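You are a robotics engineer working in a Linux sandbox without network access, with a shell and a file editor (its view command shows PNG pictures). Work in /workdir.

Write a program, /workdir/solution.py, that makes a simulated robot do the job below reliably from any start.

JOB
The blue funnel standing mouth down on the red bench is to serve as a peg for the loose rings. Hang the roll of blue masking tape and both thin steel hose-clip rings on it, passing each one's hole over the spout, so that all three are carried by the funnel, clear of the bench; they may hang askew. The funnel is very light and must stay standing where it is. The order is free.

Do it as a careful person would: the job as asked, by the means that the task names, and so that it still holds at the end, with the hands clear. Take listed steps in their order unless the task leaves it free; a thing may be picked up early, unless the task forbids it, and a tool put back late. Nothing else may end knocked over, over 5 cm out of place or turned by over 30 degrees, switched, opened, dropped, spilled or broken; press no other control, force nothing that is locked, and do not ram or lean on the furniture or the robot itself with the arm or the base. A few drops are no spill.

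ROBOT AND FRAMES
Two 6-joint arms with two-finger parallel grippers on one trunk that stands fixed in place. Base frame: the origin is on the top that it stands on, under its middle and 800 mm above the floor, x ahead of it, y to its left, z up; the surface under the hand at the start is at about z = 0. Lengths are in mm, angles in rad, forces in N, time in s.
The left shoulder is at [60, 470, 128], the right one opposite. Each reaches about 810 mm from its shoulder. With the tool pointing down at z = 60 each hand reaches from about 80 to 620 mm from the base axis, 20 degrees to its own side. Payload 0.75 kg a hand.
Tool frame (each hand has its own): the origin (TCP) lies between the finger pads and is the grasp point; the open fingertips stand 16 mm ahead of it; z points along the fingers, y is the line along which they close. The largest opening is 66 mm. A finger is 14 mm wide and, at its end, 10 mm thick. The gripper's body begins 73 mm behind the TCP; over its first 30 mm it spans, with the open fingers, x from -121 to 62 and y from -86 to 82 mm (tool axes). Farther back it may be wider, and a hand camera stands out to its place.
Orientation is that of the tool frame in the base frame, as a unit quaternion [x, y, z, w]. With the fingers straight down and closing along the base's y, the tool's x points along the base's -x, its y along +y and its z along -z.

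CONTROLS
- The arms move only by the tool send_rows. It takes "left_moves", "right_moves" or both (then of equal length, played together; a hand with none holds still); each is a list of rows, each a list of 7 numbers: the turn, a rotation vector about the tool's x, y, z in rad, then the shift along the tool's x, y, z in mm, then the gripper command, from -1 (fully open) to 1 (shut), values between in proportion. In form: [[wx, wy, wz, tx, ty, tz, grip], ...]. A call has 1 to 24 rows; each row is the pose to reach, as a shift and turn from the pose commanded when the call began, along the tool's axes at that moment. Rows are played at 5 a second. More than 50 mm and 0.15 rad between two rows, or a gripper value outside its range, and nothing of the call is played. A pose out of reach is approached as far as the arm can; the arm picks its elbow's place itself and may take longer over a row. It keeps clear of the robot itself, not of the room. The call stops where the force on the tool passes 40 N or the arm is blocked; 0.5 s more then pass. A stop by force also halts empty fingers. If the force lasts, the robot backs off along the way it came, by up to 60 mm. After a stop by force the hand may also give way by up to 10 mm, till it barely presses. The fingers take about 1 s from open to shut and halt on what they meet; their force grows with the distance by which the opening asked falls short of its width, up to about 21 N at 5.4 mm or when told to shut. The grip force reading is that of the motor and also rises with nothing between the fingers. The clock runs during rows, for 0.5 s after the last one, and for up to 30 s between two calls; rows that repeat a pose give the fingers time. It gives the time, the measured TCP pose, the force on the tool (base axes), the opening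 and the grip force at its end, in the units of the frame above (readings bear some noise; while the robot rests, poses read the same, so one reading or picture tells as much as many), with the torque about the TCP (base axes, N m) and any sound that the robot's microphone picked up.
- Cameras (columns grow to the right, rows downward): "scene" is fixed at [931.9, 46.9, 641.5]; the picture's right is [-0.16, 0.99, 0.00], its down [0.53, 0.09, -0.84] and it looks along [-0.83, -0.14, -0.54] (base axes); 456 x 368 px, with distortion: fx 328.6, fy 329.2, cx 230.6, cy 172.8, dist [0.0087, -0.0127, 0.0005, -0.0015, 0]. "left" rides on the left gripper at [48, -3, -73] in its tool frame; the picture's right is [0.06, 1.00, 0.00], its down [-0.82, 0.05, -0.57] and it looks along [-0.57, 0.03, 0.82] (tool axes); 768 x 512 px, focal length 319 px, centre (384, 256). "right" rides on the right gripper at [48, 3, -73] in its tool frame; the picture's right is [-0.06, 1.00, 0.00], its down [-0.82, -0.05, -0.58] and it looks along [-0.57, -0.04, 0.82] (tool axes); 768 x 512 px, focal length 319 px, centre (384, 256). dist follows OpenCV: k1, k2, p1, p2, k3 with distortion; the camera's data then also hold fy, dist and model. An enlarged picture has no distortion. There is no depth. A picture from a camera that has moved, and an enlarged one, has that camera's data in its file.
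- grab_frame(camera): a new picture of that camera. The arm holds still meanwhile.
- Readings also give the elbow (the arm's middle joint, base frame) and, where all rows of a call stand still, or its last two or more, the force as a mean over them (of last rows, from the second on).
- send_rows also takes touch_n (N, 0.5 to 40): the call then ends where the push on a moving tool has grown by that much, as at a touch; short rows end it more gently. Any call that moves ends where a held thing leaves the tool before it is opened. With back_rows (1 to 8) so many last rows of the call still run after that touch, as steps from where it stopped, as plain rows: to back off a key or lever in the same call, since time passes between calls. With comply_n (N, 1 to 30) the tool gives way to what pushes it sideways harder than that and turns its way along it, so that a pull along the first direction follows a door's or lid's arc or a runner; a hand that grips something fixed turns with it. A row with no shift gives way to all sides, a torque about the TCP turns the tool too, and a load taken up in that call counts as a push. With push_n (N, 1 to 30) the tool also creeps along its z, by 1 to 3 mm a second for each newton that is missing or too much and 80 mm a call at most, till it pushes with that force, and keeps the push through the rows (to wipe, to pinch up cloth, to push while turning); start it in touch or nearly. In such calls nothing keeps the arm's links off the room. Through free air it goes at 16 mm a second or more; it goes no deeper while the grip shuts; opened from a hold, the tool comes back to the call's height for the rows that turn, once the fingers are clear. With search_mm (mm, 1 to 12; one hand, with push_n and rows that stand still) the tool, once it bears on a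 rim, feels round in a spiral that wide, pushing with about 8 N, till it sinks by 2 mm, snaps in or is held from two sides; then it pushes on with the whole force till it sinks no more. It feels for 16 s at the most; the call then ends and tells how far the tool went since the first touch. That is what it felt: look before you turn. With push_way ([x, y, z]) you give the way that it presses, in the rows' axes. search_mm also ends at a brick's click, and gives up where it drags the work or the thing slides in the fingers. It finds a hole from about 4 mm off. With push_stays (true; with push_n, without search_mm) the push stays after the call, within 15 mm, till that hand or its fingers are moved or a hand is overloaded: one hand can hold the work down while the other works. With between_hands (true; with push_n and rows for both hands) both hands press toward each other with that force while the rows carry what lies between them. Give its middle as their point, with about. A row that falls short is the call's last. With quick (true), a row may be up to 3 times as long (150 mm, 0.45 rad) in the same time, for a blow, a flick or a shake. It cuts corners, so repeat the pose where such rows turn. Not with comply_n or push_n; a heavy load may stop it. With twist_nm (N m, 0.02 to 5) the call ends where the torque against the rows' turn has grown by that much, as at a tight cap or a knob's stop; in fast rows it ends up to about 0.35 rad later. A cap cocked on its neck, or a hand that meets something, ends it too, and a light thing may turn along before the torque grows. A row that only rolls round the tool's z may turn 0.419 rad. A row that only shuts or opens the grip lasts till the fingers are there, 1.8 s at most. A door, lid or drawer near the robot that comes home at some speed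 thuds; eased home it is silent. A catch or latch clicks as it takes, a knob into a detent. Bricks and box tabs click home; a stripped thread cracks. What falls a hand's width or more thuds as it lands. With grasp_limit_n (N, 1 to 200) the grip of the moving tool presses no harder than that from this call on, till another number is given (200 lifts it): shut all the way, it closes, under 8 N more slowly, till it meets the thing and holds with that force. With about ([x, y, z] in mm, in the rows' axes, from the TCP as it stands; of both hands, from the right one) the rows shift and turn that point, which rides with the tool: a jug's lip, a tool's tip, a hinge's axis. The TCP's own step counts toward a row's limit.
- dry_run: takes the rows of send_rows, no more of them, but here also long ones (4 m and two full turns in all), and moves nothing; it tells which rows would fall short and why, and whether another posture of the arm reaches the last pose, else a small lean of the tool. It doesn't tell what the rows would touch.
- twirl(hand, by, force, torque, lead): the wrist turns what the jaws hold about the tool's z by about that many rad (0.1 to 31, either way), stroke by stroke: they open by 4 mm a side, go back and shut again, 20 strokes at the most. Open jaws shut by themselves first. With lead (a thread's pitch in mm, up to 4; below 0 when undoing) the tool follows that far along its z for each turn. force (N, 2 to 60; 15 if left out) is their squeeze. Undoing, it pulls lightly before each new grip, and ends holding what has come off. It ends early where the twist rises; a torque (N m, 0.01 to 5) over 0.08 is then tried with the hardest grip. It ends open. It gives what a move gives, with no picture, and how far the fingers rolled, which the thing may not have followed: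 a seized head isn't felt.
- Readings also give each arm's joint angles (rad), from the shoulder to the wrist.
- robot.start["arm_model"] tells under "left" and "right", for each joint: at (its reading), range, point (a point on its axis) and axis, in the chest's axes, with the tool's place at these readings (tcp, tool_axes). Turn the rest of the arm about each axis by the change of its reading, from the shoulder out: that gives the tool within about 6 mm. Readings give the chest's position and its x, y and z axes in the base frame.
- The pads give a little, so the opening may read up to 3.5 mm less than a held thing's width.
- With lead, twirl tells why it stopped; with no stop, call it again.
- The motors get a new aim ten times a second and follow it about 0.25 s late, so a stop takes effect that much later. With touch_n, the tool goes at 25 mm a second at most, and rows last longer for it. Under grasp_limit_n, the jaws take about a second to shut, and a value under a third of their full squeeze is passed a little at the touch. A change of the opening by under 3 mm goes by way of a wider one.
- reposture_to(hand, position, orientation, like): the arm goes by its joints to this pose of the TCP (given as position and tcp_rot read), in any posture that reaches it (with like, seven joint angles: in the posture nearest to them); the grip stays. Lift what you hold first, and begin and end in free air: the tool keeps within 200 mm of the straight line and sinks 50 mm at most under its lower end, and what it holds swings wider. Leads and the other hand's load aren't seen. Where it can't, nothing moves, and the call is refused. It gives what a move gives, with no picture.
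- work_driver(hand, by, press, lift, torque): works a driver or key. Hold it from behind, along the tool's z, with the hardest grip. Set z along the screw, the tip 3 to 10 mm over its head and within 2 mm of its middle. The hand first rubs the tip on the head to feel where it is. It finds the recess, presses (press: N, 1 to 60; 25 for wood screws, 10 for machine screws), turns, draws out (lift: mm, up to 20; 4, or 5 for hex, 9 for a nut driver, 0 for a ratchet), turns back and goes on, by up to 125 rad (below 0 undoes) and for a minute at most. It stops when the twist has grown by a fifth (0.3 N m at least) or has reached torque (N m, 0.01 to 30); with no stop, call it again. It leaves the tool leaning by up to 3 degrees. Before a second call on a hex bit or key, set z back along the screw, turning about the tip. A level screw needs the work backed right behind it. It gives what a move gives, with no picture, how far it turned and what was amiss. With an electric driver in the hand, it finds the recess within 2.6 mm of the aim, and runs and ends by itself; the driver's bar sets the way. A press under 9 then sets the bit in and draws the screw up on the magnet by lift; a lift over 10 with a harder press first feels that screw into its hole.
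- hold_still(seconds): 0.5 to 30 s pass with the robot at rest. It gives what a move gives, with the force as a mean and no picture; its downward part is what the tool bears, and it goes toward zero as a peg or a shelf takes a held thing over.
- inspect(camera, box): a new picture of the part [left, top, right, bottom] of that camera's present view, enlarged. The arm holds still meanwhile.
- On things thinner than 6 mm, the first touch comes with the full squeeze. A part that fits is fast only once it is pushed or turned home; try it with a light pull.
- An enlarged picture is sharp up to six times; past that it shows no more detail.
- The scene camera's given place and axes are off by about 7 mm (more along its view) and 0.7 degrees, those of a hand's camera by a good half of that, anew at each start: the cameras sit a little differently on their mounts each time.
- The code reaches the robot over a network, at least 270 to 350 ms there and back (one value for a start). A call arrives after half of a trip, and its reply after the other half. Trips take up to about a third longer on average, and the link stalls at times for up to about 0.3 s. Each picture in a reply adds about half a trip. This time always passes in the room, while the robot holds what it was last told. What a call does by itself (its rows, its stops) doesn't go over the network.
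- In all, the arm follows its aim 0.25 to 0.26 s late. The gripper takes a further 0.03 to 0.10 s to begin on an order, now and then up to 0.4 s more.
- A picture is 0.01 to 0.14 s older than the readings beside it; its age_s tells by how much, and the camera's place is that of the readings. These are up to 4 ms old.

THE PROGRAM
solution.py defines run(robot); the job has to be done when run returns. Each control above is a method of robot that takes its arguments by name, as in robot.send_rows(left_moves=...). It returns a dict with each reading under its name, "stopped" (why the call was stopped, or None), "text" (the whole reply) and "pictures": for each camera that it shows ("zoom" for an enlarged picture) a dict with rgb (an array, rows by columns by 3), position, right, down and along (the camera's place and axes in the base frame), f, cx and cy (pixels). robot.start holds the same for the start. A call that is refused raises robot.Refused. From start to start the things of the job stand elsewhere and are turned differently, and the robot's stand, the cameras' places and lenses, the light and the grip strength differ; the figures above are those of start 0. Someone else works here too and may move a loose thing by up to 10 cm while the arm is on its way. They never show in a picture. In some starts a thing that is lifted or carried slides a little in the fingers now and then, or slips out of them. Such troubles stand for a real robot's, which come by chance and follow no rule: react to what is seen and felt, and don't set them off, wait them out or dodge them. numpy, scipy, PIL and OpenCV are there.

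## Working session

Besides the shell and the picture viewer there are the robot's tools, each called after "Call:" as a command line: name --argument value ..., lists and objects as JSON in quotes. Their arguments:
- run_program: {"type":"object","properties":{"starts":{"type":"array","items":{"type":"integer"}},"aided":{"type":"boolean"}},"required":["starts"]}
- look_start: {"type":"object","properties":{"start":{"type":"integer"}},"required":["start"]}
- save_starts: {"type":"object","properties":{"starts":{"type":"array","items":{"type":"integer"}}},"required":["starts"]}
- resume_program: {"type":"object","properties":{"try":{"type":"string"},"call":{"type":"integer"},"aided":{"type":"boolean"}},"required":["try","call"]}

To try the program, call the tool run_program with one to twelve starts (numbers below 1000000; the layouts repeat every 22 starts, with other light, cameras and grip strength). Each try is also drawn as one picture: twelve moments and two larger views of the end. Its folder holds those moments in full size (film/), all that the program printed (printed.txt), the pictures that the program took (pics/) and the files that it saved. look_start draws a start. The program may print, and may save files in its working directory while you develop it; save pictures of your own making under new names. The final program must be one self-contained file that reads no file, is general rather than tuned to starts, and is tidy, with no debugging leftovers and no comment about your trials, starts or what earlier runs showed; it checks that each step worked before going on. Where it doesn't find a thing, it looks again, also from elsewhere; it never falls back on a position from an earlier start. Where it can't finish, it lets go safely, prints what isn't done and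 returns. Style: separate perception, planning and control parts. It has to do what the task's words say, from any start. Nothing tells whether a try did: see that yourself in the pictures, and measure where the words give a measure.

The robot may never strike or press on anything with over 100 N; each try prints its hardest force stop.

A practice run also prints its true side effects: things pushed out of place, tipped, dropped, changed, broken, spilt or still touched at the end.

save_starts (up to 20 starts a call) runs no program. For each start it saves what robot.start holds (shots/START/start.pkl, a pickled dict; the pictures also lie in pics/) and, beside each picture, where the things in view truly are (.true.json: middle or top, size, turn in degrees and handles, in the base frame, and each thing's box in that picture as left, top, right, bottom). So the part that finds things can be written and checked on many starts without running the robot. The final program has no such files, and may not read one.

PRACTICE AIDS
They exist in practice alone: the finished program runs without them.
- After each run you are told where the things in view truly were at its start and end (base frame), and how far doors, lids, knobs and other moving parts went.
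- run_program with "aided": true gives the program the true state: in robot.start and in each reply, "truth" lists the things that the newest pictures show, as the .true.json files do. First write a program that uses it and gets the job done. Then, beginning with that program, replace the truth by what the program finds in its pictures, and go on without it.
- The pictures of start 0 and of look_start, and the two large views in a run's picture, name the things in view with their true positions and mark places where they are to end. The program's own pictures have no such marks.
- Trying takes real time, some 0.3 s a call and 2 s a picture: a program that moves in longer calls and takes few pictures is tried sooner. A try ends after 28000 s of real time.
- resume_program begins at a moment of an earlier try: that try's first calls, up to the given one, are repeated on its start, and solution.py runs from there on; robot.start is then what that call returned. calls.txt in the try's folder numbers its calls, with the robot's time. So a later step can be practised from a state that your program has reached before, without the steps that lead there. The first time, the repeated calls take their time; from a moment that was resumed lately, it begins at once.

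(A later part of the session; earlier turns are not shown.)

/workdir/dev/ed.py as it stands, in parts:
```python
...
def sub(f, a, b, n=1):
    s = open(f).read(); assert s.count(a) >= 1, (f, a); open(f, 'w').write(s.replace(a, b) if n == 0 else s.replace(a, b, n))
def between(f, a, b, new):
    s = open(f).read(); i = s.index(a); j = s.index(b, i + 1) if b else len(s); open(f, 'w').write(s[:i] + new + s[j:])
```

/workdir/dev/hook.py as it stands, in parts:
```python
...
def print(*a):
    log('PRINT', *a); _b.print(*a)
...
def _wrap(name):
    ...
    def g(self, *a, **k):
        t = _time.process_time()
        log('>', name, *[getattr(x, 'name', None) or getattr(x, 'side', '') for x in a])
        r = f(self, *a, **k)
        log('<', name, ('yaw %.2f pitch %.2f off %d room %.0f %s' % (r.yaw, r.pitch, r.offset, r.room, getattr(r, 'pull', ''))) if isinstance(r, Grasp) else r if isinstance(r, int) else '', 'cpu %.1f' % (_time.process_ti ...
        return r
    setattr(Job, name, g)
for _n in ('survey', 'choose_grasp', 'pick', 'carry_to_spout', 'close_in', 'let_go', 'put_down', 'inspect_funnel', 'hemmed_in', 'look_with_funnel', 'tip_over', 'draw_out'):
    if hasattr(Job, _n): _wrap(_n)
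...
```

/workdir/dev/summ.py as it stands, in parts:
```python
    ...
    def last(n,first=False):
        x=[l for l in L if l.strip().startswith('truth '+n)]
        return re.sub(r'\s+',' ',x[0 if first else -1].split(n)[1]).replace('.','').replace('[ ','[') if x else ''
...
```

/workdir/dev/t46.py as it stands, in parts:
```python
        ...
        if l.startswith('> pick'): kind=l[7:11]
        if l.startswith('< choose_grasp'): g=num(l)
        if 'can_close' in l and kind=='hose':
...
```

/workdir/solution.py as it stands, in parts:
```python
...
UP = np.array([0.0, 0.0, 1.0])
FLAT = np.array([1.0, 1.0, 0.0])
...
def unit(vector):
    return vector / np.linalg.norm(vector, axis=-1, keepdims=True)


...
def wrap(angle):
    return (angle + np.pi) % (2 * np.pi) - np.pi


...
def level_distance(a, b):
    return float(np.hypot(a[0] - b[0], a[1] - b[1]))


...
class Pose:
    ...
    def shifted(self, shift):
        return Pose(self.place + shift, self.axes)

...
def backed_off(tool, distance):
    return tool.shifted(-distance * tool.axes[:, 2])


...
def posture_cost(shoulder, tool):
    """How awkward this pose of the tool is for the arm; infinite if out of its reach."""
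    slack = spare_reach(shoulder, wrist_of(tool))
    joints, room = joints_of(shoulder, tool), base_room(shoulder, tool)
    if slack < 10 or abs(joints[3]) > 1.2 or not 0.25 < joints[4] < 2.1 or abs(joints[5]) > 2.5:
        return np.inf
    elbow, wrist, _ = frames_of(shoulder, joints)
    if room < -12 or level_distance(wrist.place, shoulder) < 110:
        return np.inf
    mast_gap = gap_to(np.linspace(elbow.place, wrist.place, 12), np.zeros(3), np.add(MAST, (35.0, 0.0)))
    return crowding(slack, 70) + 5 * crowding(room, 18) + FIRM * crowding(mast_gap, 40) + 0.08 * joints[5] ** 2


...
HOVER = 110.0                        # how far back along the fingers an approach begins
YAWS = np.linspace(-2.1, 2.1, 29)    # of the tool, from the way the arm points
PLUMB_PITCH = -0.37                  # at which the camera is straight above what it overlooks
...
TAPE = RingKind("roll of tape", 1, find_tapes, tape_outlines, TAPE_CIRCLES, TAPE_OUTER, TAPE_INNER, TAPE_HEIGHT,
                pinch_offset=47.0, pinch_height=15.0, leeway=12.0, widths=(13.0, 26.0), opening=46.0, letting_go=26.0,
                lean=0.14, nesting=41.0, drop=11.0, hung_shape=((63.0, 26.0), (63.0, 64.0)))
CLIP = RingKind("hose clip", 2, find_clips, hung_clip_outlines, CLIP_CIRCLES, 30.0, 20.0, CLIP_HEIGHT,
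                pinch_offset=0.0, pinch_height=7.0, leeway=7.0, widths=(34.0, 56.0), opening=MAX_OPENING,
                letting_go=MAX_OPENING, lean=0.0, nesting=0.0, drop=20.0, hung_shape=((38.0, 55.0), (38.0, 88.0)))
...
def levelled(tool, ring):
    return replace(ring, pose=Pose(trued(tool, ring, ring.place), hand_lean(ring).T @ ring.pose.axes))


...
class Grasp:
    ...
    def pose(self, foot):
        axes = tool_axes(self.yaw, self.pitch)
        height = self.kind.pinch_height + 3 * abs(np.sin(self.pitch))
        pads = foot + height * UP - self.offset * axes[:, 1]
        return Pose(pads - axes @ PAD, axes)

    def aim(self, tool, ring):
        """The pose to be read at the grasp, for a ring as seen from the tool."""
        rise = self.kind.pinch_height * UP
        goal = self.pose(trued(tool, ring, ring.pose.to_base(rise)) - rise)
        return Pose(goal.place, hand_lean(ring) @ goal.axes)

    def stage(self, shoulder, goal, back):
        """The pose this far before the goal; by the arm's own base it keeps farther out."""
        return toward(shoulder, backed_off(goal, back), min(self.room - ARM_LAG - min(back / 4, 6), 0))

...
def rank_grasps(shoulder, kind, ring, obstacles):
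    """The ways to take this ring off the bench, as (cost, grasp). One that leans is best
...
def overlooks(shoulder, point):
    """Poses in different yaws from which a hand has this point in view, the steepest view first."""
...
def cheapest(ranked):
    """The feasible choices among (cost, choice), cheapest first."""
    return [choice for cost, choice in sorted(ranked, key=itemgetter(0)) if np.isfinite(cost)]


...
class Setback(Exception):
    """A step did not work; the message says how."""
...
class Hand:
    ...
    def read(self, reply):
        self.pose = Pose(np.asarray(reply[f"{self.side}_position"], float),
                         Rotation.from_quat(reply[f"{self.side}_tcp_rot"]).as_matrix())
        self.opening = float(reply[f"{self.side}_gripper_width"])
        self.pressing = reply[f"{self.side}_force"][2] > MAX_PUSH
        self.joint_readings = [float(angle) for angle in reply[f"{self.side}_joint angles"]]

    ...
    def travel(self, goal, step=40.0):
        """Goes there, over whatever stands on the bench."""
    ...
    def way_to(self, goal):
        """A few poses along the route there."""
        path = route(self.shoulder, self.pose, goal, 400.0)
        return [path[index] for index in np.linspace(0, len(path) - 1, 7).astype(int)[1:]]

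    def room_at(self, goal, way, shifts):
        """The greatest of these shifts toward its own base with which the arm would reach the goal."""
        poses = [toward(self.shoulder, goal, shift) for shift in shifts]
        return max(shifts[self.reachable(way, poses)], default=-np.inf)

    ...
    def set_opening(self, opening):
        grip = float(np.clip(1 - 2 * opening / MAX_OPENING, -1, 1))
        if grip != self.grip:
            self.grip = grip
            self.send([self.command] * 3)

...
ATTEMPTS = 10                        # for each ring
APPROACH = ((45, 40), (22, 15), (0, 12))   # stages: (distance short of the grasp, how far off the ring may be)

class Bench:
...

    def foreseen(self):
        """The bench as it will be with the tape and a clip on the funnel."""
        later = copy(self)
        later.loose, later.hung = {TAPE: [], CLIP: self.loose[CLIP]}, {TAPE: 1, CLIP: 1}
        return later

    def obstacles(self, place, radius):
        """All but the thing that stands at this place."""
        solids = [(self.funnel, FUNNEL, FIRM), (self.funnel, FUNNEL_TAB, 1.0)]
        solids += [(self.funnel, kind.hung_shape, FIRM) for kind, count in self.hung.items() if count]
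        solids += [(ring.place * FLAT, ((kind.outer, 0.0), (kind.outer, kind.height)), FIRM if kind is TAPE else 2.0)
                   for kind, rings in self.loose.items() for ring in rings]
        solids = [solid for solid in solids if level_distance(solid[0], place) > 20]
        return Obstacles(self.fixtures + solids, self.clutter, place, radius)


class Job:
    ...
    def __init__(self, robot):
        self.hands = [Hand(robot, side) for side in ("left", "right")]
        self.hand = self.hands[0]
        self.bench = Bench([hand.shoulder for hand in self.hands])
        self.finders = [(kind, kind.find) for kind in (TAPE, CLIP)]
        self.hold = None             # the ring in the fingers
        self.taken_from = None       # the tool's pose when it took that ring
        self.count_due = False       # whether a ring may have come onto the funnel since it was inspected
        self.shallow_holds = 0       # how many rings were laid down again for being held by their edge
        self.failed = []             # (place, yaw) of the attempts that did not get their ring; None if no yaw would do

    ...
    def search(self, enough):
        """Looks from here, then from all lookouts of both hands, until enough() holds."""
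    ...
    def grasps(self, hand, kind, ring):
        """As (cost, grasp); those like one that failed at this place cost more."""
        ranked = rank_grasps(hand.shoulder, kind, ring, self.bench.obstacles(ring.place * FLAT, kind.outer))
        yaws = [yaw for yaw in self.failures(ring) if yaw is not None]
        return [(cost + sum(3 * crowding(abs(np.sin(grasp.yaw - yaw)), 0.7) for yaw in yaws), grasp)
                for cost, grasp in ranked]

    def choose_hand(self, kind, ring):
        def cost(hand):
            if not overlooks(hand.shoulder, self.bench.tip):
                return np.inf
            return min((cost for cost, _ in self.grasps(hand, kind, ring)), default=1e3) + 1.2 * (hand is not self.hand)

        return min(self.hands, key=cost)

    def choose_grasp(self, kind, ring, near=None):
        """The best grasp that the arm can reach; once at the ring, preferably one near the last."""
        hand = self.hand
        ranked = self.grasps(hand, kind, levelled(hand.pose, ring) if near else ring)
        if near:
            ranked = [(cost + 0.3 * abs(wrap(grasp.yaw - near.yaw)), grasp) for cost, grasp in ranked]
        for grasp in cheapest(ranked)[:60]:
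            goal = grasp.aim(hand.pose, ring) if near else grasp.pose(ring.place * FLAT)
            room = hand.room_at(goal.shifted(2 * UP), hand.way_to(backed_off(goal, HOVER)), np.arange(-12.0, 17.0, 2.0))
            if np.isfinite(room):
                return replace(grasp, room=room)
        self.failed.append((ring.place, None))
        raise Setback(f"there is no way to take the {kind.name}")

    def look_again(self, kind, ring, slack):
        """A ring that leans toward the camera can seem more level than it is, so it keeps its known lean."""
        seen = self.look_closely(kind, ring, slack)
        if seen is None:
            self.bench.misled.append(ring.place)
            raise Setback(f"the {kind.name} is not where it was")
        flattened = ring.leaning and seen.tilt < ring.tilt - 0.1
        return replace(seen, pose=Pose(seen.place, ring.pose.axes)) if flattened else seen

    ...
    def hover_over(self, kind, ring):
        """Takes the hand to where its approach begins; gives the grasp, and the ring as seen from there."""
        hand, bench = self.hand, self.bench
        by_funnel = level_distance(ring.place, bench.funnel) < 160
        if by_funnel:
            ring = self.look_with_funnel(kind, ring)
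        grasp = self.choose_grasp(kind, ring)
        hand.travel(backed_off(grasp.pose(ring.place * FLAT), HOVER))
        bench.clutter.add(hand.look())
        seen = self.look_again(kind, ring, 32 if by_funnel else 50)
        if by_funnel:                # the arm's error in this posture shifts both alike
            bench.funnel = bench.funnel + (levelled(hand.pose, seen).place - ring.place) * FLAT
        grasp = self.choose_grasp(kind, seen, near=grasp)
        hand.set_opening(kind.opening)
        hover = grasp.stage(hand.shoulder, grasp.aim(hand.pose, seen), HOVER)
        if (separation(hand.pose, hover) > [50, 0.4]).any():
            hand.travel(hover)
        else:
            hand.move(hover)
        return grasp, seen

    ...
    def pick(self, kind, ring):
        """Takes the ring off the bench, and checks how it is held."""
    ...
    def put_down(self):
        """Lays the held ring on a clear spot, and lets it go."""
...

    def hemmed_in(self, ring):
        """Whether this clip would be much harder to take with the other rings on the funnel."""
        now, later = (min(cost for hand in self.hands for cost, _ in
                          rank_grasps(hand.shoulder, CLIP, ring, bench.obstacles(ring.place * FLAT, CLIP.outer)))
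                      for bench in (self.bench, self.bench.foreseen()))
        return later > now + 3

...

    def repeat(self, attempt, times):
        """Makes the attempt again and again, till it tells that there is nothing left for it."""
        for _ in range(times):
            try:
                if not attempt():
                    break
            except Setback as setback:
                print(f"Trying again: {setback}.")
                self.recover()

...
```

```bash
cd /workdir/dev; cat ed.py; cat > /tmp/e.py <<'E'
from ed import *
sub(L,'YAWS = np.linspace(-2.1, 2.1, 29)    # of','YAWS = np.linspace(-2.7, 2.7, 37)    # of')
sub(L,'or abs(joints[5]) > 2.5:','or abs(joints[5]) > 2.8:')
sub(J,'''APPROACH = (''','''SIGHTING_ERROR = 20.0                # how far off a ring is commonly seen from the travel height
APPROACH = (''')
between(J,'    def foreseen(self):','    def obstacles(self, place','''    def guesses(self, ring, errors):
        """The ring as if it lay farther from the nearest fixed part of the robot, by so many sighting errors."""
        foot = min((foot for foot, _, _ in self.fixtures), key=partial(level_distance, ring.place))
        outward = SIGHTING_ERROR * unit((ring.place - foot) * FLAT)
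        return [replace(ring, pose=ring.pose.shifted(error * outward)) for error in errors]

    def foreseen(self, hung):
        """The bench with the tape gone from it, and so many rings of each kind on the funnel."""
        later = copy(self)
        later.loose, later.hung = {TAPE: [], CLIP: self.loose[CLIP]}, {TAPE: hung, CLIP: hung}
        return later

''')
between(J,'    def choose_hand(self','    def look_again(self','''    def choose_hand(self, kind, ring):
        """The hand with the best grasp, or else the nearer one."""
        def cost(hand):
            if not overlooks(hand.shoulder, self.bench.tip):
                return np.inf
            return min(cost for cost, _ in self.grasps(hand, kind, ring)) + 1.2 * (hand is not self.hand)

        return min(self.hands, key=lambda hand: (cost(hand), level_distance(hand.shoulder, ring.place)))

    def choose_grasp(self, kind, guesses, near=None):
        """The best grasp that the arm can reach and its pose, for the first of these guesses at a
        ring that has one; once at the ring, preferably a grasp near the last."""
        hand, shifts = self.hand, np.arange(-12.0, 17.0, 2.0)
        for ring in guesses:
            ranked = self.grasps(hand, kind, levelled(hand.pose, ring) if near else ring)
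            if near:
                ranked = [(cost + 0.3 * abs(wrap(grasp.yaw - near.yaw)), grasp) for cost, grasp in ranked]
            for grasp in cheapest(ranked)[:60]:
                goal = grasp.aim(hand.pose, ring) if near else grasp.pose(ring.place * FLAT)
                room = hand.room_at(goal.shifted(2 * UP), hand.way_to(backed_off(goal, HOVER)), shifts)
                if np.isfinite(room):
                    return replace(grasp, room=room), goal
        self.failed.append((guesses[0].place, None))
        raise Setback(f"there is no way to take the {kind.name}")

''')
sub(J,'''        grasp = self.choose_grasp(kind, ring)
        hand.travel(backed_off(grasp.pose(ring.place * FLAT), HOVER))
''','''        grasp, goal = self.choose_grasp(kind, bench.guesses(ring, (0, 1, 2)))
        hand.travel(backed_off(goal, HOVER))
''')
sub(J,'''        grasp = self.choose_grasp(kind, seen, near=grasp)
        hand.set_opening(kind.opening)
        hover = grasp.stage(hand.shoulder, grasp.aim(hand.pose, seen), HOVER)
''','''        grasp, goal = self.choose_grasp(kind, [seen], near=grasp)
        hand.set_opening(kind.opening)
        hover = grasp.stage(hand.shoulder, goal, HOVER)
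''')
between(J,'    def hemmed_in(self','    def repeat(self','''    def hardship(self, clip, bench):
        """The cost of the best way to take this clip off such a bench, as a mean over where it may truly lie."""
        obstacles = bench.obstacles(clip.place * FLAT, CLIP.outer)
        return np.mean([min(30.0, *(cost for hand in self.hands for cost, _ in
                                    rank_grasps(hand.shoulder, CLIP, guess, obstacles)))
                        for guess in bench.guesses(clip, (-1, 0, 1))])

    def move_aside(self, kind, ring):
        self.pick(kind, ring)
        self.put_down()
        self.moved_aside.append(kind)

    def free_next(self):
        """One attempt at freeing a clip that the rings on the funnel would hem in; False if there is
        none. The clip is moved to a clear spot, after the tape if that lies in the way."""
        bench = self.bench
        self.search(lambda: all(len(rings) >= kind.wanted for kind, rings in bench.loose.items()))
        for clip in bench.loose[CLIP]:
            bearable = self.hardship(clip, bench.foreseen(0)) + 3
            if self.hardship(clip, bench.foreseen(1)) > bearable:
                if bench.loose[TAPE] and TAPE not in self.moved_aside and self.hardship(clip, bench) > bearable:
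                    self.move_aside(TAPE, min(bench.loose[TAPE], key=self.urgency))
                else:
                    self.move_aside(CLIP, clip)
                return True
        return False

''')
sub(J,'''        self.failed = []   ''','''        self.moved_aside = []        # the kinds of the rings that were moved to a clear spot
        self.failed = []   ''')
E
PYTHONPATH=. python3 /tmp/e.py; sed -i "s/'hemmed_in', /'hardship', 'move_aside', /; s/        log('<', name, (/        r0 = r; r = r[0] if isinstance(r, tuple) else r\n        log('<', name, (/; s/r if isinstance(r, int) else '', 'cpu/r if isinstance(r, (int, float)) else '', 'cpu/" hook.py; python3 - <<'E'
s=open('/workdir/dev/hook.py').read()
s=s.replace("""(_time.process_time() - t))
        return r
""","""(_time.process_time() - t))
        return r0
""")
open('/workdir/dev/hook.py','w').write(s)
E
grep -n "r0" hook.py; ./build.sh; python3 -c "import ast;ast.parse(open('/workdir/solution.py').read())"; awk 'length>120' parts/*; grep -n "def mount_error" -A28 parts/20_perception.py | head -5
```

```text
B, P, F, L, C, J = ['/workdir/dev/parts/%s.py' % n for n in ('10_basics', '20_perception', '25_finding', '30_planning', '40_control', '50_job')]
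def sub(f, a, b, n=1):
    s = open(f).read(); assert s.count(a) >= 1, (f, a); open(f, 'w').write(s.replace(a, b) if n == 0 else s.replace(a, b, n))
def between(f, a, b, new):
    s = open(f).read(); i = s.index(a); j = s.index(b, i + 1) if b else len(s); open(f, 'w').write(s[:i] + new + s[j:])
76:        r0 = r; r = r[0] if isinstance(r, tuple) else r
78:        return r0
403:def mount_error(views, tool, opening):
404-    """How far a hand's camera sits from its given place (tool frame), from pictures of the
405-    open fingers over different parts of the bench; zero if the fingers do not stand out."""
406-    view = views[0]
407-    paint = np.max([other.channels["paint"] for other in views], 0)
```

Call:
run_program --starts '[133,23,119,131,13,3]' --aided true

```text
start 133: the program ran to its end; ended at 508 s after 190 calls; force stops 0; side effects: none; picture: runs/056_start133/film.png
truly, at the start (base frame, mm): masking tape middle [270.0, 450.0, 13.0], turned -90.0 degrees; funnel middle [196.0, 281.0, 63.0], turned -179.0 degrees; hose clip middle [2.0, 228.0, 6.0], turned -76.0 degrees; hose clip middle [169.0, 420.0, 6.0], turned 39.0 degrees; pink shop rag middle [404.0, -405.0, 14.0]; wire brush middle [305.0, -515.0, 20.0], turned -86.0 degrees; parts scale tare button middle [489.0, -555.0, 19.0], slid to -0.0 (shut 0.0, open 2.0); grease brush middle [410.0, -610.0, 5.0], turned -82.0 degrees; old dirty brake caliper bleed screw middle [333.0, 602.0, 39.0], turned to 0.0 degrees (shut 0.0, open 90.0); parts scale middle [575.0, -500.0, 9.0], turned -90.0 degrees; vernier gauge middle [207.0, -501.0, 3.0], turned -87.0 degrees; vernier slider middle [213.0, -455.0, 4.0], slid to 30.0 (shut 0.0, open 150.0); clean new outer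 brake pad middle [442.0, 607.0, 41.0], turned -110.0 degrees; old dirty brake caliper piston middle [263.0, 629.0, 37.0], slid to 8.4 (shut 0.0, open 16.0); measuring jug middle [605.0, -325.0, 73.0], turned -20.0 degrees; clean new inner brake pad middle [486.0, 591.0, 41.0], turned -110.0 degrees
truly, at the end (base frame, mm): masking tape middle [206.0, 281.0, 47.0], turned 171.0 degrees; funnel middle [201.0, 281.0, 63.0], turned -179.0 degrees; hose clip middle [201.0, 284.0, 65.0], turned -104.0 degrees; hose clip middle [218.0, 278.0, 75.0], turned 47.0 degrees; pink shop rag middle [404.0, -405.0, 14.0]; wire brush middle [305.0, -515.0, 20.0], turned -86.0 degrees; parts scale tare button middle [489.0, -555.0, 19.0], slid to -0.0 (shut 0.0, open 2.0); grease brush middle [410.0, -610.0, 5.0], turned -82.0 degrees; parts scale middle [575.0, -500.0, 9.0], turned -90.0 degrees; vernier gauge middle [207.0, -501.0, 3.0], turned -87.0 degrees; vernier slider middle [213.0, -455.0, 4.0], slid to 30.0 (shut 0.0, open 150.0); measuring jug middle [605.0, -325.0, 73.0], turned -20.0 degrees; C-clamp screw middle [278.0, -277.0, 13.0], turned to 0.0 degrees (shut 0.0, open 16920.0); old dirty brake caliper right sleeve middle [285.0, 579.0, 35.0], slid to 0.0 (shut 0.0, open 58.0); tin of brake grease middle [515.0, -230.0, 15.0], turned -80.0 degrees; black charger clamp middle [497.0, 446.0, 12.0], turned 56.0 degrees
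truly, parts that move: parts scale tare button slides from 0 (shut) to 2 (open) mm: -0 at the start, -0 to -0 on the way, -0 at the end; old dirty brake caliper bleed screw turns from 0 (shut) to 90 (open) degrees: 0 at the start, 0 to 0 on the way, 0 at the end; vernier slider slides from 0 (shut) to 150 (open) mm: 30 at the start, 30 to 30 on the way, 30 at the end; old dirty brake caliper piston slides from 0 (shut) to 16 (open) mm: 8.4 at the start, 8.4 to 8.4 on the way, 8.4 at the end; C-clamp screw turns from 0 (shut) to 16920 (open) degrees: 0 at the start, 0 to 0 on the way, 0 at the end; old rusty brake caliper bleed screw turns from 0 (shut) to 90 (open) degrees: 0 at the start, 0 to 0 on the way, 0 at the end; old rusty brake caliper left sleeve slides from 0 (shut) to 58 (open) mm: 0 at the start, 0 to 0 on the way, 0 at the end; old rusty brake caliper piston slides from 0 (shut) to 16 (open) mm: 8.4 at the start, 8.4 to 8.4 on the way, 8.4 at the end
Done: roll of tape, 1 of 1 seen hanging on the funnel.
Done: hose clip, 2 of 2 seen hanging on the funnel.

start 23: the program ran to its end; ended at 566 s after 196 calls; force stops 0; side effects: none; picture: runs/056_start23/film.png
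truly, at the start (base frame, mm): masking tape middle [270.0, 450.0, 13.0], turned -90.0 degrees; funnel middle [196.0, 281.0, 63.0], turned -179.0 degrees; hose clip middle [2.0, 228.0, 6.0], turned -76.0 degrees; hose clip middle [169.0, 420.0, 6.0], turned 39.0 degrees; pink shop rag middle [404.0, -405.0, 14.0]; wire brush middle [305.0, -515.0, 20.0], turned -86.0 degrees; parts scale tare button middle [489.0, -555.0, 19.0], slid to -0.0 (shut 0.0, open 2.0); grease brush middle [410.0, -610.0, 5.0], turned -82.0 degrees; parts scale middle [575.0, -500.0, 9.0], turned -90.0 degrees; vernier gauge middle [207.0, -501.0, 3.0], turned -87.0 degrees; vernier slider middle [213.0, -455.0, 4.0], slid to 30.0 (shut 0.0, open 150.0); measuring jug middle [605.0, -325.0, 73.0], turned -20.0 degrees; C-clamp screw middle [278.0, -277.0, 13.0], turned to 0.0 degrees (shut 0.0, open 16920.0); tin of brake grease middle [515.0, -230.0, 15.0], turned -80.0 degrees; black worn brake pad middle [195.0, -280.0, 5.0], turned -97.0 degrees; spanner middle [365.0, -780.0, 4.0], turned -85.0 degrees
truly, at the end (base frame, mm): masking tape middle [204.0, 279.0, 47.0], turned 133.0 degrees; funnel middle [197.0, 281.0, 63.0], turned -179.0 degrees; hose clip middle [199.0, 288.0, 66.0], turned -126.0 degrees; hose clip middle [209.0, 273.0, 75.0], turned 16.0 degrees; pink shop rag middle [404.0, -405.0, 14.0]; wire brush middle [305.0, -515.0, 20.0], turned -86.0 degrees; parts scale tare button middle [489.0, -555.0, 19.0], slid to -0.0 (shut 0.0, open 2.0); grease brush middle [410.0, -610.0, 5.0], turned -82.0 degrees; parts scale middle [575.0, -500.0, 9.0], turned -90.0 degrees; vernier gauge middle [207.0, -501.0, 3.0], turned -87.0 degrees; vernier slider middle [213.0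, -455.0, 4.0], slid to 30.0 (shut 0.0, open 150.0); measuring jug middle [605.0, -325.0, 73.0], turned -20.0 degrees; C-clamp screw middle [278.0, -277.0, 13.0], turned to 0.0 degrees (shut 0.0, open 16920.0); tin of brake grease middle [515.0, -230.0, 15.0], turned -80.0 degrees; black charger clamp middle [497.0, 446.0, 12.0], turned 56.0 degrees; old dirty brake caliper bleed screw middle [333.0, 602.0, 39.0], turned to 0.0 degrees (shut 0.0, open 90.0)
truly, parts that move: parts scale tare button slides from 0 (shut) to 2 (open) mm: -0 at the start, -0 to -0 on the way, -0 at the end; vernier slider slides from 0 (shut) to 150 (open) mm: 30 at the start, 30 to 30 on the way, 30 at the end; C-clamp screw turns from 0 (shut) to 16920 (open) degrees: 0 at the start, 0 to 0 on the way, 0 at the end; old dirty brake caliper right sleeve slides from 0 (shut) to 58 (open) mm: 0 at the start, 0 to 0 on the way, 0 at the end; old dirty brake caliper bleed screw turns from 0 (shut) to 90 (open) degrees: 0 at the start, 0 to 0 on the way, 0 at the end; old dirty brake caliper piston slides from 0 (shut) to 16 (open) mm: 8.4 at the start, 8.4 to 8.4 on the way, 8.4 at the end; old rusty brake caliper bleed screw turns from 0 (shut) to 90 (open) degrees: 0 at the start, 0 to 0 on the way, 0 at the end; old rusty brake caliper left sleeve slides from 0 (shut) to 58 (open) mm: 0 at the start, 0 to 0 on the way, 0 at the end
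Trying again: the roll of tape is not where it was.
Done: roll of tape, 1 of 1 seen hanging on the funnel.
Done: hose clip, 2 of 2 seen hanging on the funnel.

start 119: the program ran to its end; ended at 429 s after 157 calls; force stops 0; side effects: none; picture: runs/056_start119/film.png
truly, at the start (base frame, mm): masking tape middle [270.0, 450.0, 13.0], turned -90.0 degrees; funnel middle [178.0, 317.0, 63.0], turned -5.0 degrees; hose clip middle [59.0, 133.0, 6.0], turned -130.0 degrees; hose clip middle [48.0, 347.0, 6.0], turned -140.0 degrees; pink shop rag middle [404.0, -405.0, 14.0]; wire brush middle [305.0, -515.0, 20.0], turned -86.0 degrees; parts scale tare button middle [489.0, -555.0, 19.0], slid to -0.0 (shut 0.0, open 2.0); grease brush middle [410.0, -610.0, 5.0], turned -82.0 degrees; parts scale middle [575.0, -500.0, 9.0], turned -90.0 degrees; vernier gauge middle [207.0, -501.0, 3.0], turned -87.0 degrees; vernier slider middle [213.0, -455.0, 4.0], slid to 30.0 (shut 0.0, open 150.0); measuring jug middle [605.0, -325.0, 73.0], turned -20.0 degrees; C-clamp screw middle [278.0, -277.0, 13.0], turned to 0.0 degrees (shut 0.0, open 16920.0); old dirty brake caliper bleed screw middle [333.0, 602.0, 39.0], turned to 0.0 degrees (shut 0.0, open 90.0); tin of brake grease middle [515.0, -230.0, 15.0], turned -80.0 degrees; red charger clamp middle [643.0, 552.0, 235.0], turned 25.0 degrees
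truly, at the end (base frame, mm): masking tape middle [167.0, 319.0, 46.0], turned -92.0 degrees; funnel middle [175.0, 314.0, 63.0], turned -4.0 degrees; hose clip middle [171.0, 322.0, 65.0], turned 129.0 degrees; hose clip middle [156.0, 318.0, 75.0], turned -121.0 degrees; pink shop rag middle [404.0, -405.0, 14.0]; wire brush middle [305.0, -515.0, 20.0], turned -86.0 degrees; parts scale tare button middle [489.0, -555.0, 19.0], slid to -0.0 (shut 0.0, open 2.0); grease brush middle [410.0, -610.0, 5.0], turned -82.0 degrees; parts scale middle [575.0, -500.0, 9.0], turned -90.0 degrees; vernier gauge middle [207.0, -501.0, 3.0], turned -87.0 degrees; vernier slider middle [213.0, -455.0, 4.0], slid to 30.0 (shut 0.0, open 150.0); measuring jug middle [605.0, -325.0, 73.0], turned -20.0 degrees; C-clamp screw middle [278.0, -277.0, 13.0], turned to 0.0 degrees (shut 0.0, open 16920.0); tin of brake grease middle [515.0, -230.0, 15.0], turned -80.0 degrees; black charger clamp middle [497.0, 446.0, 12.0], turned 56.0 degrees; black worn brake pad middle [195.0, -280.0, 5.0], turned -97.0 degrees
truly, parts that move: parts scale tare button slides from 0 (shut) to 2 (open) mm: -0 at the start, -0 to -0 on the way, -0 at the end; vernier slider slides from 0 (shut) to 150 (open) mm: 30 at the start, 30 to 30 on the way, 30 at the end; C-clamp screw turns from 0 (shut) to 16920 (open) degrees: 0 at the start, 0 to 0 on the way, 0 at the end; old dirty brake caliper bleed screw turns from 0 (shut) to 90 (open) degrees: 0 at the start, 0 to 0 on the way, 0 at the end; old dirty brake caliper piston slides from 0 (shut) to 16 (open) mm: 8.4 at the start, 8.4 to 8.4 on the way, 8.4 at the end; old rusty brake caliper piston slides from 0 (shut) to 16 (open) mm: 8.4 at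 the start, 8.4 to 8.4 on the way, 8.4 at the end; old rusty brake caliper bleed screw turns from 0 (shut) to 90 (open) degrees: 0 at the start, 0 to 0 on the way, 0 at the end; old rusty brake caliper left sleeve slides from 0 (shut) to 58 (open) mm: 0 at the start, 0 to 0 on the way, 0 at the end
Trying again: the roll of tape is not where it was.
Done: roll of tape, 1 of 1 seen hanging on the funnel.
Done: hose clip, 2 of 2 seen hanging on the funnel.

start 131: the program ran to its end; ended at 479 s after 181 calls; force stops 1, the hardest at 60 N; side effects: none; picture: runs/056_start131/film.png
truly, at the start (base frame, mm): masking tape middle [271.0, 427.0, 13.0], turned -164.0 degrees; funnel middle [206.0, 249.0, 63.0], turned 33.0 degrees; hose clip middle [24.0, 163.0, 6.0], turned 140.0 degrees; hose clip middle [60.0, 370.0, 6.0], turned -73.0 degrees; pink shop rag middle [404.0, -405.0, 14.0]; wire brush middle [305.0, -515.0, 20.0], turned -86.0 degrees; parts scale tare button middle [489.0, -555.0, 19.0], slid to -0.0 (shut 0.0, open 2.0); grease brush middle [410.0, -610.0, 5.0], turned -82.0 degrees; parts scale middle [575.0, -500.0, 9.0], turned -90.0 degrees; vernier gauge middle [207.0, -501.0, 3.0], turned -87.0 degrees; vernier slider middle [213.0, -455.0, 4.0], slid to 30.0 (shut 0.0, open 150.0); measuring jug middle [605.0, -325.0, 73.0], turned -20.0 degrees; old dirty brake caliper right sleeve middle [285.0, 579.0, 35.0], slid to 0.0 (shut 0.0, open 58.0); C-clamp screw middle [278.0, -277.0, 13.0], turned to 0.0 degrees (shut 0.0, open 16920.0); old dirty brake caliper bleed screw middle [333.0, 602.0, 39.0], turned to 0.0 degrees (shut 0.0, open 90.0); old dirty brake caliper piston middle [263.0, 629.0, 37.0], slid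 to 8.4 (shut 0.0, open 16.0)
truly, at the end (base frame, mm): masking tape middle [197.0, 247.0, 46.0], turned 95.0 degrees; funnel middle [213.0, 253.0, 63.0], turned 32.0 degrees; hose clip middle [199.0, 258.0, 75.0], turned -152.0 degrees; hose clip middle [208.0, 245.0, 66.0], turned 41.0 degrees; pink shop rag middle [404.0, -405.0, 14.0]; wire brush middle [305.0, -515.0, 20.0], turned -86.0 degrees; parts scale tare button middle [489.0, -555.0, 19.0], slid to -0.0 (shut 0.0, open 2.0); grease brush middle [410.0, -610.0, 5.0], turned -82.0 degrees; parts scale middle [575.0, -500.0, 9.0], turned -90.0 degrees; vernier gauge middle [207.0, -501.0, 3.0], turned -87.0 degrees; vernier slider middle [213.0, -455.0, 4.0], slid to 30.0 (shut 0.0, open 150.0); measuring jug middle [605.0, -325.0, 73.0], turned -20.0 degrees; C-clamp screw middle [278.0, -277.0, 13.0], turned to 0.0 degrees (shut 0.0, open 16920.0); tin of brake grease middle [515.0, -230.0, 15.0], turned -80.0 degrees; black charger clamp middle [497.0, 446.0, 12.0], turned 56.0 degrees; old dirty brake caliper bleed screw middle [333.0, 602.0, 39.0], turned to 0.0 degrees (shut 0.0, open 90.0)
truly, parts that move: parts scale tare button slides from 0 (shut) to 2 (open) mm: -0 at the start, -0 to -0 on the way, -0 at the end; vernier slider slides from 0 (shut) to 150 (open) mm: 30 at the start, 30 to 30 on the way, 30 at the end; old dirty brake caliper right sleeve slides from 0 (shut) to 58 (open) mm: 0 at the start, 0 to 0 on the way, 0 at the end; C-clamp screw turns from 0 (shut) to 16920 (open) degrees: 0 at the start, 0 to 0 on the way, 0 at the end; old dirty brake caliper bleed screw turns from 0 (shut) to 90 (open) degrees: 0 at the start, 0 to 0 on the way, 0 at the end; old dirty brake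 caliper piston slides from 0 (shut) to 16 (open) mm: 8.4 at the start, 8.4 to 8.4 on the way, 8.4 at the end; old rusty brake caliper piston slides from 0 (shut) to 16 (open) mm: 8.4 at the start, 8.4 to 8.4 on the way, 8.4 at the end; old rusty brake caliper left sleeve slides from 0 (shut) to 58 (open) mm: 0 at the start, 0 to 0 on the way, 0 at the end
Trying again: the hose clip is held only by its edge.
Trying again: stopped in row 4 (left hand): the force on the tool passed its limit at 60 N (the readings are from after the stop).
Done: roll of tape, 1 of 1 seen hanging on the funnel.
Done: hose clip, 2 of 2 seen hanging on the funnel.

start 13: the program ran to its end; ended at 505 s after 177 calls; force stops 0; side effects: none; picture: runs/056_start13/film.png
truly, at the start (base frame, mm): masking tape middle [263.0, 255.0, 13.0], turned 88.0 degrees; funnel middle [205.0, 85.0, 63.0], turned -90.0 degrees; hose clip middle [81.0, 63.0, 6.0], turned 28.0 degrees; hose clip middle [30.0, 281.0, 6.0], turned 152.0 degrees; spray button middle [441.0, 523.0, 214.0], slid to -0.0 (shut 0.0, open 3.0); C-clamp screw middle [278.0, -477.0, 13.0], turned to 0.0 degrees (shut 0.0, open 16920.0); tin of brake grease middle [515.0, -430.0, 15.0], turned -80.0 degrees; pink shop rag middle [404.0, -605.0, 14.0]; caliper guide pin middle [435.0, -329.0, 7.0], turned -99.0 degrees; C-clamp foot middle [274.0, -371.0, 13.0], slid to 0.0 (shut 0.0, open 118.0); measuring jug middle [605.0, -525.0, 73.0], turned -20.0 degrees; blue C-clamp middle [307.0, -318.0, 13.0], turned -88.0 degrees; lid middle [650.0, -385.0, 216.0], turned -82.0 degrees; black worn brake pad middle [195.0, -480.0, 5.0], turned -97.0 degrees; brake cleaner can middle [441.0, 523.0, 103.0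], turned -160.0 degrees; brake fluid bottle middle [650.0, -385.0, 112.0], turned -82.0 degrees
truly, at the end (base frame, mm): masking tape middle [204.0, 93.0, 47.0], turned 41.0 degrees; funnel middle [209.0, 85.0, 63.0], turned -90.0 degrees; hose clip middle [215.0, 90.0, 65.0], turned 43.0 degrees; hose clip middle [211.0, 104.0, 75.0], turned 149.0 degrees; spray button middle [441.0, 523.0, 214.0], slid to -0.0 (shut 0.0, open 3.0); C-clamp screw middle [278.0, -477.0, 13.0], turned to 0.0 degrees (shut 0.0, open 16920.0); tin of brake grease middle [515.0, -430.0, 15.0], turned -80.0 degrees; pink shop rag middle [404.0, -605.0, 14.0]; caliper guide pin middle [435.0, -329.0, 7.0], turned -99.0 degrees; C-clamp foot middle [274.0, -371.0, 13.0], slid to 0.0 (shut 0.0, open 118.0); measuring jug middle [605.0, -525.0, 73.0], turned -20.0 degrees; blue C-clamp middle [307.0, -318.0, 13.0], turned -88.0 degrees; old dirty brake caliper bleed screw middle [333.0, 402.0, 39.0], turned to 0.0 degrees (shut 0.0, open 90.0); brake cleaner can middle [441.0, 523.0, 103.0], turned -160.0 degrees; lid middle [650.0, -385.0, 216.0], turned -82.0 degrees; old dirty brake caliper left sleeve middle [292.0, 476.0, 35.0], slid to 0.0 (shut 0.0, open 58.0)
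truly, parts that move: spray button slides from 0 (shut) to 3 (open) mm: -0 at the start, -0 to -0 on the way, -0 at the end; C-clamp screw turns from 0 (shut) to 16920 (open) degrees: 0 at the start, 0 to 0 on the way, 0 at the end; C-clamp foot slides from 0 (shut) to 118 (open) mm: 0 at the start, 0 to 0 on the way, 0 at the end; old dirty brake caliper piston slides from 0 (shut) to 16 (open) mm: 8.4 at the start, 8.4 to 8.4 on the way, 8.4 at the end; old dirty brake caliper right sleeve slides from 0 (shut) to 58 (open) mm: 0 at the start, 0 to 0 on the way, 0 at the end; old dirty brake caliper bleed screw turns from 0 (shut) to 90 (open) degrees: 0 at the start, 0 to 0 on the way, 0 at the end; old dirty brake caliper left sleeve slides from 0 (shut) to 58 (open) mm: 0 at the start, 0 to 0 on the way, 0 at the end; vernier slider slides from 0 (shut) to 150 (open) mm: 30 at the start, 30 to 30 on the way, 30 at the end
Trying again: the hose clip is held only by its edge.
Done: roll of tape, 1 of 1 seen hanging on the funnel.
Done: hose clip, 2 of 2 seen hanging on the funnel.

start 3: the program ran to its end; ended at 408 s after 145 calls; force stops 0; side effects: none; picture: runs/056_start3/film.png
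truly, at the start (base frame, mm): masking tape middle [246.0, 480.0, 13.0], turned -179.0 degrees; funnel middle [136.0, 241.0, 63.0], turned 178.0 degrees; hose clip middle [-4.0, 174.0, 6.0], turned -87.0 degrees; hose clip middle [89.0, 345.0, 6.0], turned -16.0 degrees; pink shop rag middle [404.0, -405.0, 14.0]; wire brush middle [305.0, -515.0, 20.0], turned -86.0 degrees; parts scale tare button middle [489.0, -555.0, 19.0], slid to -0.0 (shut 0.0, open 2.0); grease brush middle [410.0, -610.0, 5.0], turned -82.0 degrees; parts scale middle [575.0, -500.0, 9.0], turned -90.0 degrees; vernier gauge middle [207.0, -501.0, 3.0], turned -87.0 degrees; vernier slider middle [213.0, -455.0, 4.0], slid to 30.0 (shut 0.0, open 150.0); measuring jug middle [605.0, -325.0, 73.0], turned -20.0 degrees; C-clamp screw middle [278.0, -277.0, 13.0], turned to 0.0 degrees (shut 0.0, open 16920.0); tin of brake grease middle [515.0, -230.0, 15.0], turned -80.0 degrees; black worn brake pad middle [195.0, -280.0, 5.0], turned -97.0 degrees; old rusty brake caliper left sleeve middle [293.0, 118.0, 35.0], slid to 0.0 (shut 0.0, open 58.0)
truly, at the end (base frame, mm): masking tape middle [146.0, 241.0, 46.0], turned 97.0 degrees; funnel middle [137.0, 242.0, 63.0], turned 178.0 degrees; hose clip middle [143.0, 251.0, 65.0], turned -174.0 degrees; hose clip middle [143.0, 233.0, 74.0], turned -15.0 degrees; pink shop rag middle [404.0, -405.0, 14.0]; wire brush middle [305.0, -515.0, 20.0], turned -86.0 degrees; parts scale tare button middle [489.0, -555.0, 19.0], slid to -0.0 (shut 0.0, open 2.0); grease brush middle [410.0, -610.0, 5.0], turned -82.0 degrees; parts scale middle [575.0, -500.0, 9.0], turned -90.0 degrees; vernier gauge middle [207.0, -501.0, 3.0], turned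 -87.0 degrees; vernier slider middle [213.0, -455.0, 4.0], slid to 30.0 (shut 0.0, open 150.0); measuring jug middle [605.0, -325.0, 73.0], turned -20.0 degrees; C-clamp screw middle [278.0, -277.0, 13.0], turned to 0.0 degrees (shut 0.0, open 16920.0); tin of brake grease middle [515.0, -230.0, 15.0], turned -80.0 degrees; old dirty brake caliper right sleeve middle [285.0, 579.0, 35.0], slid to 0.0 (shut 0.0, open 58.0); black charger clamp middle [497.0, 446.0, 12.0], turned 56.0 degrees
truly, parts that move: parts scale tare button slides from 0 (shut) to 2 (open) mm: -0 at the start, -0 to -0 on the way, -0 at the end; vernier slider slides from 0 (shut) to 150 (open) mm: 30 at the start, 30 to 30 on the way, 30 at the end; C-clamp screw turns from 0 (shut) to 16920 (open) degrees: 0 at the start, 0 to 0 on the way, 0 at the end; old rusty brake caliper left sleeve slides from 0 (shut) to 58 (open) mm: 0 at the start, 0 to 0 on the way, 0 at the end; old dirty brake caliper right sleeve slides from 0 (shut) to 58 (open) mm: 0 at the start, 0 to 0 on the way, 0 at the end; old dirty brake caliper bleed screw turns from 0 (shut) to 90 (open) degrees: 0 at the start, 0 to 0 on the way, 0 at the end; old dirty brake caliper piston slides from 0 (shut) to 16 (open) mm: 8.4 at the start, 8.4 to 8.4 on the way, 8.4 at the end; old rusty brake caliper bleed screw turns from 0 (shut) to 90 (open) degrees: 0 at the start, 0 to 0 on the way, 0 at the end
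Done: roll of tape, 1 of 1 seen hanging on the funnel.
Done: hose clip, 2 of 2 seen hanging on the funnel.
```

```bash
cd /workdir/runs; for s in 133 23 119 131 13 3; do echo "== $s"; grep -E "^< hardship|^> move_aside|^< choose_grasp|^> pick|PRINT Try|^< put_down" 056_start$s/log.txt | sed 's/ cpu.*//; s/< hardship \(....\).*/h\1/; s/< choose_grasp //; s/^> //' | tr '\n' '|' | cut -c1-1100; echo; done; n=$(grep -n "passed its limit" 056_start131/log.txt | head -1 | cut -d: -f1); sed -n "$((n-26)),$((n+6))p" 056_start131/log.txt | cut -c1-210
```

```text
== 133
h8.95|h18.4|h15.4|move_aside roll of tape |pick roll of tape |yaw 0.19 pitch 0.00 off 47 room 16 |yaw 0.20 pitch 0.00 off 47 room 16 |< put_down |h9.81|h19.5|move_aside hose clip |pick hose clip |yaw -0.37 pitch -0.42 off 0 room 6 |yaw -0.43 pitch -0.30 off 0 room 4 |< put_down |h0.51|h0.51|h0.44|h1.82|pick roll of tape |yaw -1.16 pitch 0.00 off 47 room 16 |yaw -1.16 pitch 0.00 off 47 room 16 |pick hose clip |yaw 0.16 pitch -0.15 off 0 room 16 |yaw 0.03 pitch -0.15 off 0 room 16 |pick hose clip |yaw -1.92 pitch -0.55 off 0 room 16 |yaw -1.92 pitch -0.55 off 0 room 16 |

== 23
h11.1|h20.0|h16.4|move_aside roll of tape |pick roll of tape |yaw 0.19 pitch 0.00 off 47 room 16 |yaw 0.20 pitch 0.00 off 47 room 16 |PRINT Trying again: the roll of tape is not where it was.|h10.6|h20.5|h21.3|move_aside roll of tape |pick roll of tape |yaw 0.81 pitch 0.00 off 47 room 16 |yaw 0.82 pitch 0.00 off 47 room 16 |< put_down |h11.2|h20.4|move_aside hose clip |pick hose clip |yaw -0.36 pitch -0.42 off -1 room 6 |yaw -0.39 pitch -0.42 off 0 room 4 |< put_down |h0.38|h0.38|h0.22|h0.23|pick roll of tape |yaw -2.65 pitch 0.00 off 47 room 16 |yaw -2.65 pitch 0.18 off 47 room 16 |pick hose clip |yaw 0.15 pitch -0.15 off 0 room 16 |yaw 0.19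 pitch -0.15 off 0 room 16 |pick hose clip |yaw -0.64 pitch -0.15 off 0 room 16 |yaw -1.03 pitch -0.15 off 0 room 16 |

== 119
h8.31|h20.0|h8.31|move_aside hose clip |pick hose clip |yaw -1.67 pitch -0.42 off 3 room 10 |yaw -1.79 pitch -0.55 off 2 room 12 |< put_down |h1.34|h1.37|h0.75|h1.04|pick roll of tape |yaw 0.12 pitch 0.00 off 47 room 16 |yaw 0.07 pitch 0.00 off 47 room 16 |PRINT Trying again: the roll of tape is not where it was.|pick roll of tape |yaw -0.92 pitch 0.00 off -47 room 16 |yaw -0.83 pitch 0.00 off -47 room 16 |pick hose clip |yaw 0.81 pitch -0.15 off -5 room 16 |yaw 0.73 pitch -0.15 off -5 room 16 |pick hose clip |yaw -0.09 pitch -0.15 off 0 room 16 |yaw 0.12 pitch 0.00 off 0 room 16 |

== 131
h14.6|h20.5|h14.6|move_aside hose clip |pick hose clip |yaw -1.51 pitch -0.68 off -5 room 6 |yaw -1.49 pitch -0.68 off -5 room -4 |PRINT Trying again: the hose clip is held only by its edge.|< put_down |h0.54|h0.54|h0.35|h0.40|pick roll of tape |yaw 0.09 pitch 0.00 off 47 room 16 |yaw 0.09 pitch 0.00 off 47 room 16 |pick hose clip |yaw -2.29 pitch 0.18 off 0 room 16 |yaw -2.30 pitch 0.18 off 0 room 16 |PRINT Trying again: stopped in row 4 (left hand): the force on the tool passed its limit at 60 N (the readings are from after the stop).|pick hose clip |yaw -0.98 pitch -0.15 off 0 room 16 |yaw -2.29 pitch 0.00 off 0 room 16 |pick hose clip |yaw -1.85 pitch 0.18 off 0 room 16 |yaw -1.85 pitch 0.18 off 0 room 16 |

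== 13
h1.35|h1.35|h7.72|h24.0|h7.72|move_aside hose clip |pick hose clip |yaw 0.84 pitch -0.15 off 5 room 16 |yaw 0.69 pitch -0.15 off 5 room 16 |< put_down |h1.86|h1.86|h0.18|h0.22|pick roll of tape |yaw -1.01 pitch 0.00 off 47 room 16 |yaw -1.01 pitch 0.00 off 47 room 16 |pick hose clip |yaw -0.53 pitch 0.00 off 0 room 16 |yaw -2.17 pitch 0.30 off 0 room 16 |pick hose clip |yaw -0.43 pitch -0.30 off -5 room 16 |yaw -0.89 pitch -0.42 off -5 room 16 |PRINT Trying again: the hose clip is held only by its edge.|< put_down |pick hose clip |yaw -1.07 pitch -0.15 off 0 room 16 |yaw -1.09 pitch -0.15 off -5 room 16 |

== 3
h20.7|h28.2|h20.7|move_aside hose clip |pick hose clip |yaw -1.55 pitch -0.30 off 0 room 6 |yaw -1.56 pitch -0.30 off 0 room 16 |< put_down |h1.26|h1.74|h7.85|h7.85|pick roll of tape |yaw 0.20 pitch 0.00 off 47 room 16 |yaw 0.22 pitch 0.00 off 47 room 16 |pick hose clip |yaw -0.09 pitch -0.15 off 0 room 16 |yaw -0.08 pitch -0.15 off 0 room 16 |pick hose clip |yaw -0.56 pitch 0.00 off 0 room 16 |yaw -0.84 pitch 0.00 off 0 room 16 |

     err [ -0.8  -0.6 -14.1] [ 3.   0.2 -1. ]
  #93 look 28 
  #94 look 29 zoom
     fit clip s=0.88 at [ 20.1 163.    5. ] tilt [-0.5 -2.1] | in tool [  0.2   0.9 108.3] [-10.   -1.1]
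> choose_grasp hose clip 
< choose_grasp yaw -2.30 pitch 0.18 off 0 room 16  cpu 1.7
  #96 rows l n=3 d=[-13.    4.8 -29.8] t=267.2 p=[ 32.7 164.6 130.3] w=66.1 F=[ 1. -3. -6.] 
     err [ 1.7 -4.9 -2.9] [0.7 0.  0. ]
  #97 look 30 zoom
     fit clip s=0.89 at [ 20.3 163.5   6. ] tilt [-0.7 -2. ] | in tool [  9.2  -5.1 124.8] [-9.7 -0.7]
  #98 rows l n=8 d=[10.8 -7.8 86.8] t=271.1 p=[ 24.5 163.3  56.4] w=66.1 F=[ 1. -1.  6.] 
     err [  1.4  -0.  -13.1] [ 3.3 -0.4 -0.1]
  #99 rows l n=3 d=[ -2.3  -1.5 -12.6] t=272.6 p=[ 23.  165.9  60.5] w=66.1 F=[  0. -14.  -1.] 
     err [-0.1  2.6 -9. ] [1.6 0.1 0.1]
  #100 rows l n=2 d=[-11.    7.1 -16.1] t=273.8 p=[ 22.6 158.7  74.6] w=66.1 F=[ -1.   0. -10.] 
     err [-0.5 -4.6  5.1] [-0.2  0.1 -0.4]
  #101 look 31 zoom
     fit clip s=0.88 at [ 21.  162.4   5.1] tilt [-0.8 -2. ] | in tool [13.5 -3.  68.7] [-10.7   0.2]
  #102 rows l n=4 d=[17.7 -7.4 52.3] t=277.8 p=[ 23.6 163.6  31.7] w=66.1 F=[-1. -2.  7.] 
     err [  1.6   1.9 -13.9] [ 2.6 -0.4  0.2]
  #103 rows l n=3 d=[ -4.   -0.4 -13.3] t=279.2 p=[ 21.7 163.7  36.6] w=66.1 F=[-0. -9. -5.] 
     err [-0.3  2.  -9. ] [ 1.7  0.2 -0.2]
  #104 rows l n=2 d=[-2.2  1.2 -7.9] t=280.5 p=[ 22.1 161.9  44.1] w=66.1 F=[ -1. -12.  -4.] 
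     err [ 0.1  0.2 -1.5] [ 0.3  0.  -0.2]
  #105 look 32 zoom
     fit clip s=0.89 at [ 21.1 161.8   4.2] tilt [-0.6 -2.2] | in tool [ 6.4  0.4 39.5] [-10.2   0.1]
  #106 rows l n=4 d=[13.6 -5.7 45.4] t=284.3 p=[ 21.8 166.4  20.5] w=65.3 F=[-1.  2.  6.] stopped in row 4 (left hand): the force on the tool passed its limit at 60 N (the readings are from after the stop); the
    TEXT []
PRINT Trying again: stopped in row 4 (left hand): the force on the tool passed its limit at 60 N (the readings are from after the stop).
> let_go
  #107 rows l n=13 d=[ -2.7   1.2 -97.6] t=287.8 p=[ 30.6 170.9 109.6] w=65.8 F=[-1. -1. -9.] 
     err [-0.8 -0.5 -0.3] [ 0.2 -0.2 -0.9]
  #108 rows l n=8 d=[-10.   -3.6 -91.1] t=290.3 p=[ 32.  170.8 200.7] w=65.8 F=[ 0. -0. -9.] 
```

```bash
cd /workdir/dev; cat > sag.py <<'E'
import re,glob,sys,numpy as np
num=r'[-+]?\d+\.?\d*'
rows=[]
for f in sorted(glob.glob('/workdir/runs/%s/log.txt'%sys.argv[1])):
    L=open(f).read().split('\n'); n=0; st=None
    for i,l in enumerate(L):
        if l.startswith('> pick'): n=0; st=None; cur=[]
        if l.startswith('< choose_grasp'):
            n+=1
            if n==2: st=0; g=l.split(); 
        if st is not None and 'look' in l and 'zoom' in l and i+2<len(L):
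            j=i+1
            while j<len(L) and ('fit' in L[j] or 'truth' in L[j]): j+=1
            if ' rows ' in L[j] and L[j+1].strip().startswith('err'):
                e=[float(x) for x in re.findall(num,L[j+1])]; p=[float(x) for x in re.findall(num,L[j].split('p=')[1].split(']')[0])]
                cur.append(e[2]); st+=1
                if st==2:
                    sh=470 if ' l ' in L[j] else -470
                    rows.append((f.split('/')[-2],np.hypot(p[0]-60,p[1]-sh),float(g[5]),*cur)); st=None
A=np.array([r[1:] for r in rows]); print(len(A))
for lo,hi in ((0,200),(200,280),(280,360),(360,440),(440,700)):
    m=(A[:,0]>=lo)&(A[:,0]<hi)
    if m.any(): print(lo,hi,m.sum(),'stage1',np.percentile(A[m,2],[0,5,25,50,75,95,100]).round(1),'stage2',np.percentile(A[m,3],[0,5,25,50,75,95,100]).round(1))
print('corr',np.corrcoef(A[:,2],A[:,3])[0,1])
for r in rows:
    if min(r[3:])<-7: print(r[0],np.round(r[1:],1))
E
python3 sag.py '0[45]*'; grep -ho "limit at [0-9]* N" ../runs/0[3-5]*/printed.txt | sort | uniq -c | tr '\n' ' '
```

```text
      1 limit at 42 N       1 limit at 44 N       1 limit at 46 N       1 limit at 47 N       1 limit at 48 N       3 limit at 60 N       1 limit at 61 N Traceback (most recent call last):
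  File "/workdir/dev/sag.py", line 20, in <module>
    A=np.array([r[1:] for r in rows]); print(len(A))
ValueError: setting an array element with a sequence. The requested array has an inhomogeneous shape after 1 dimensions. The detected shape was (240,) + inhomogeneous part.
```

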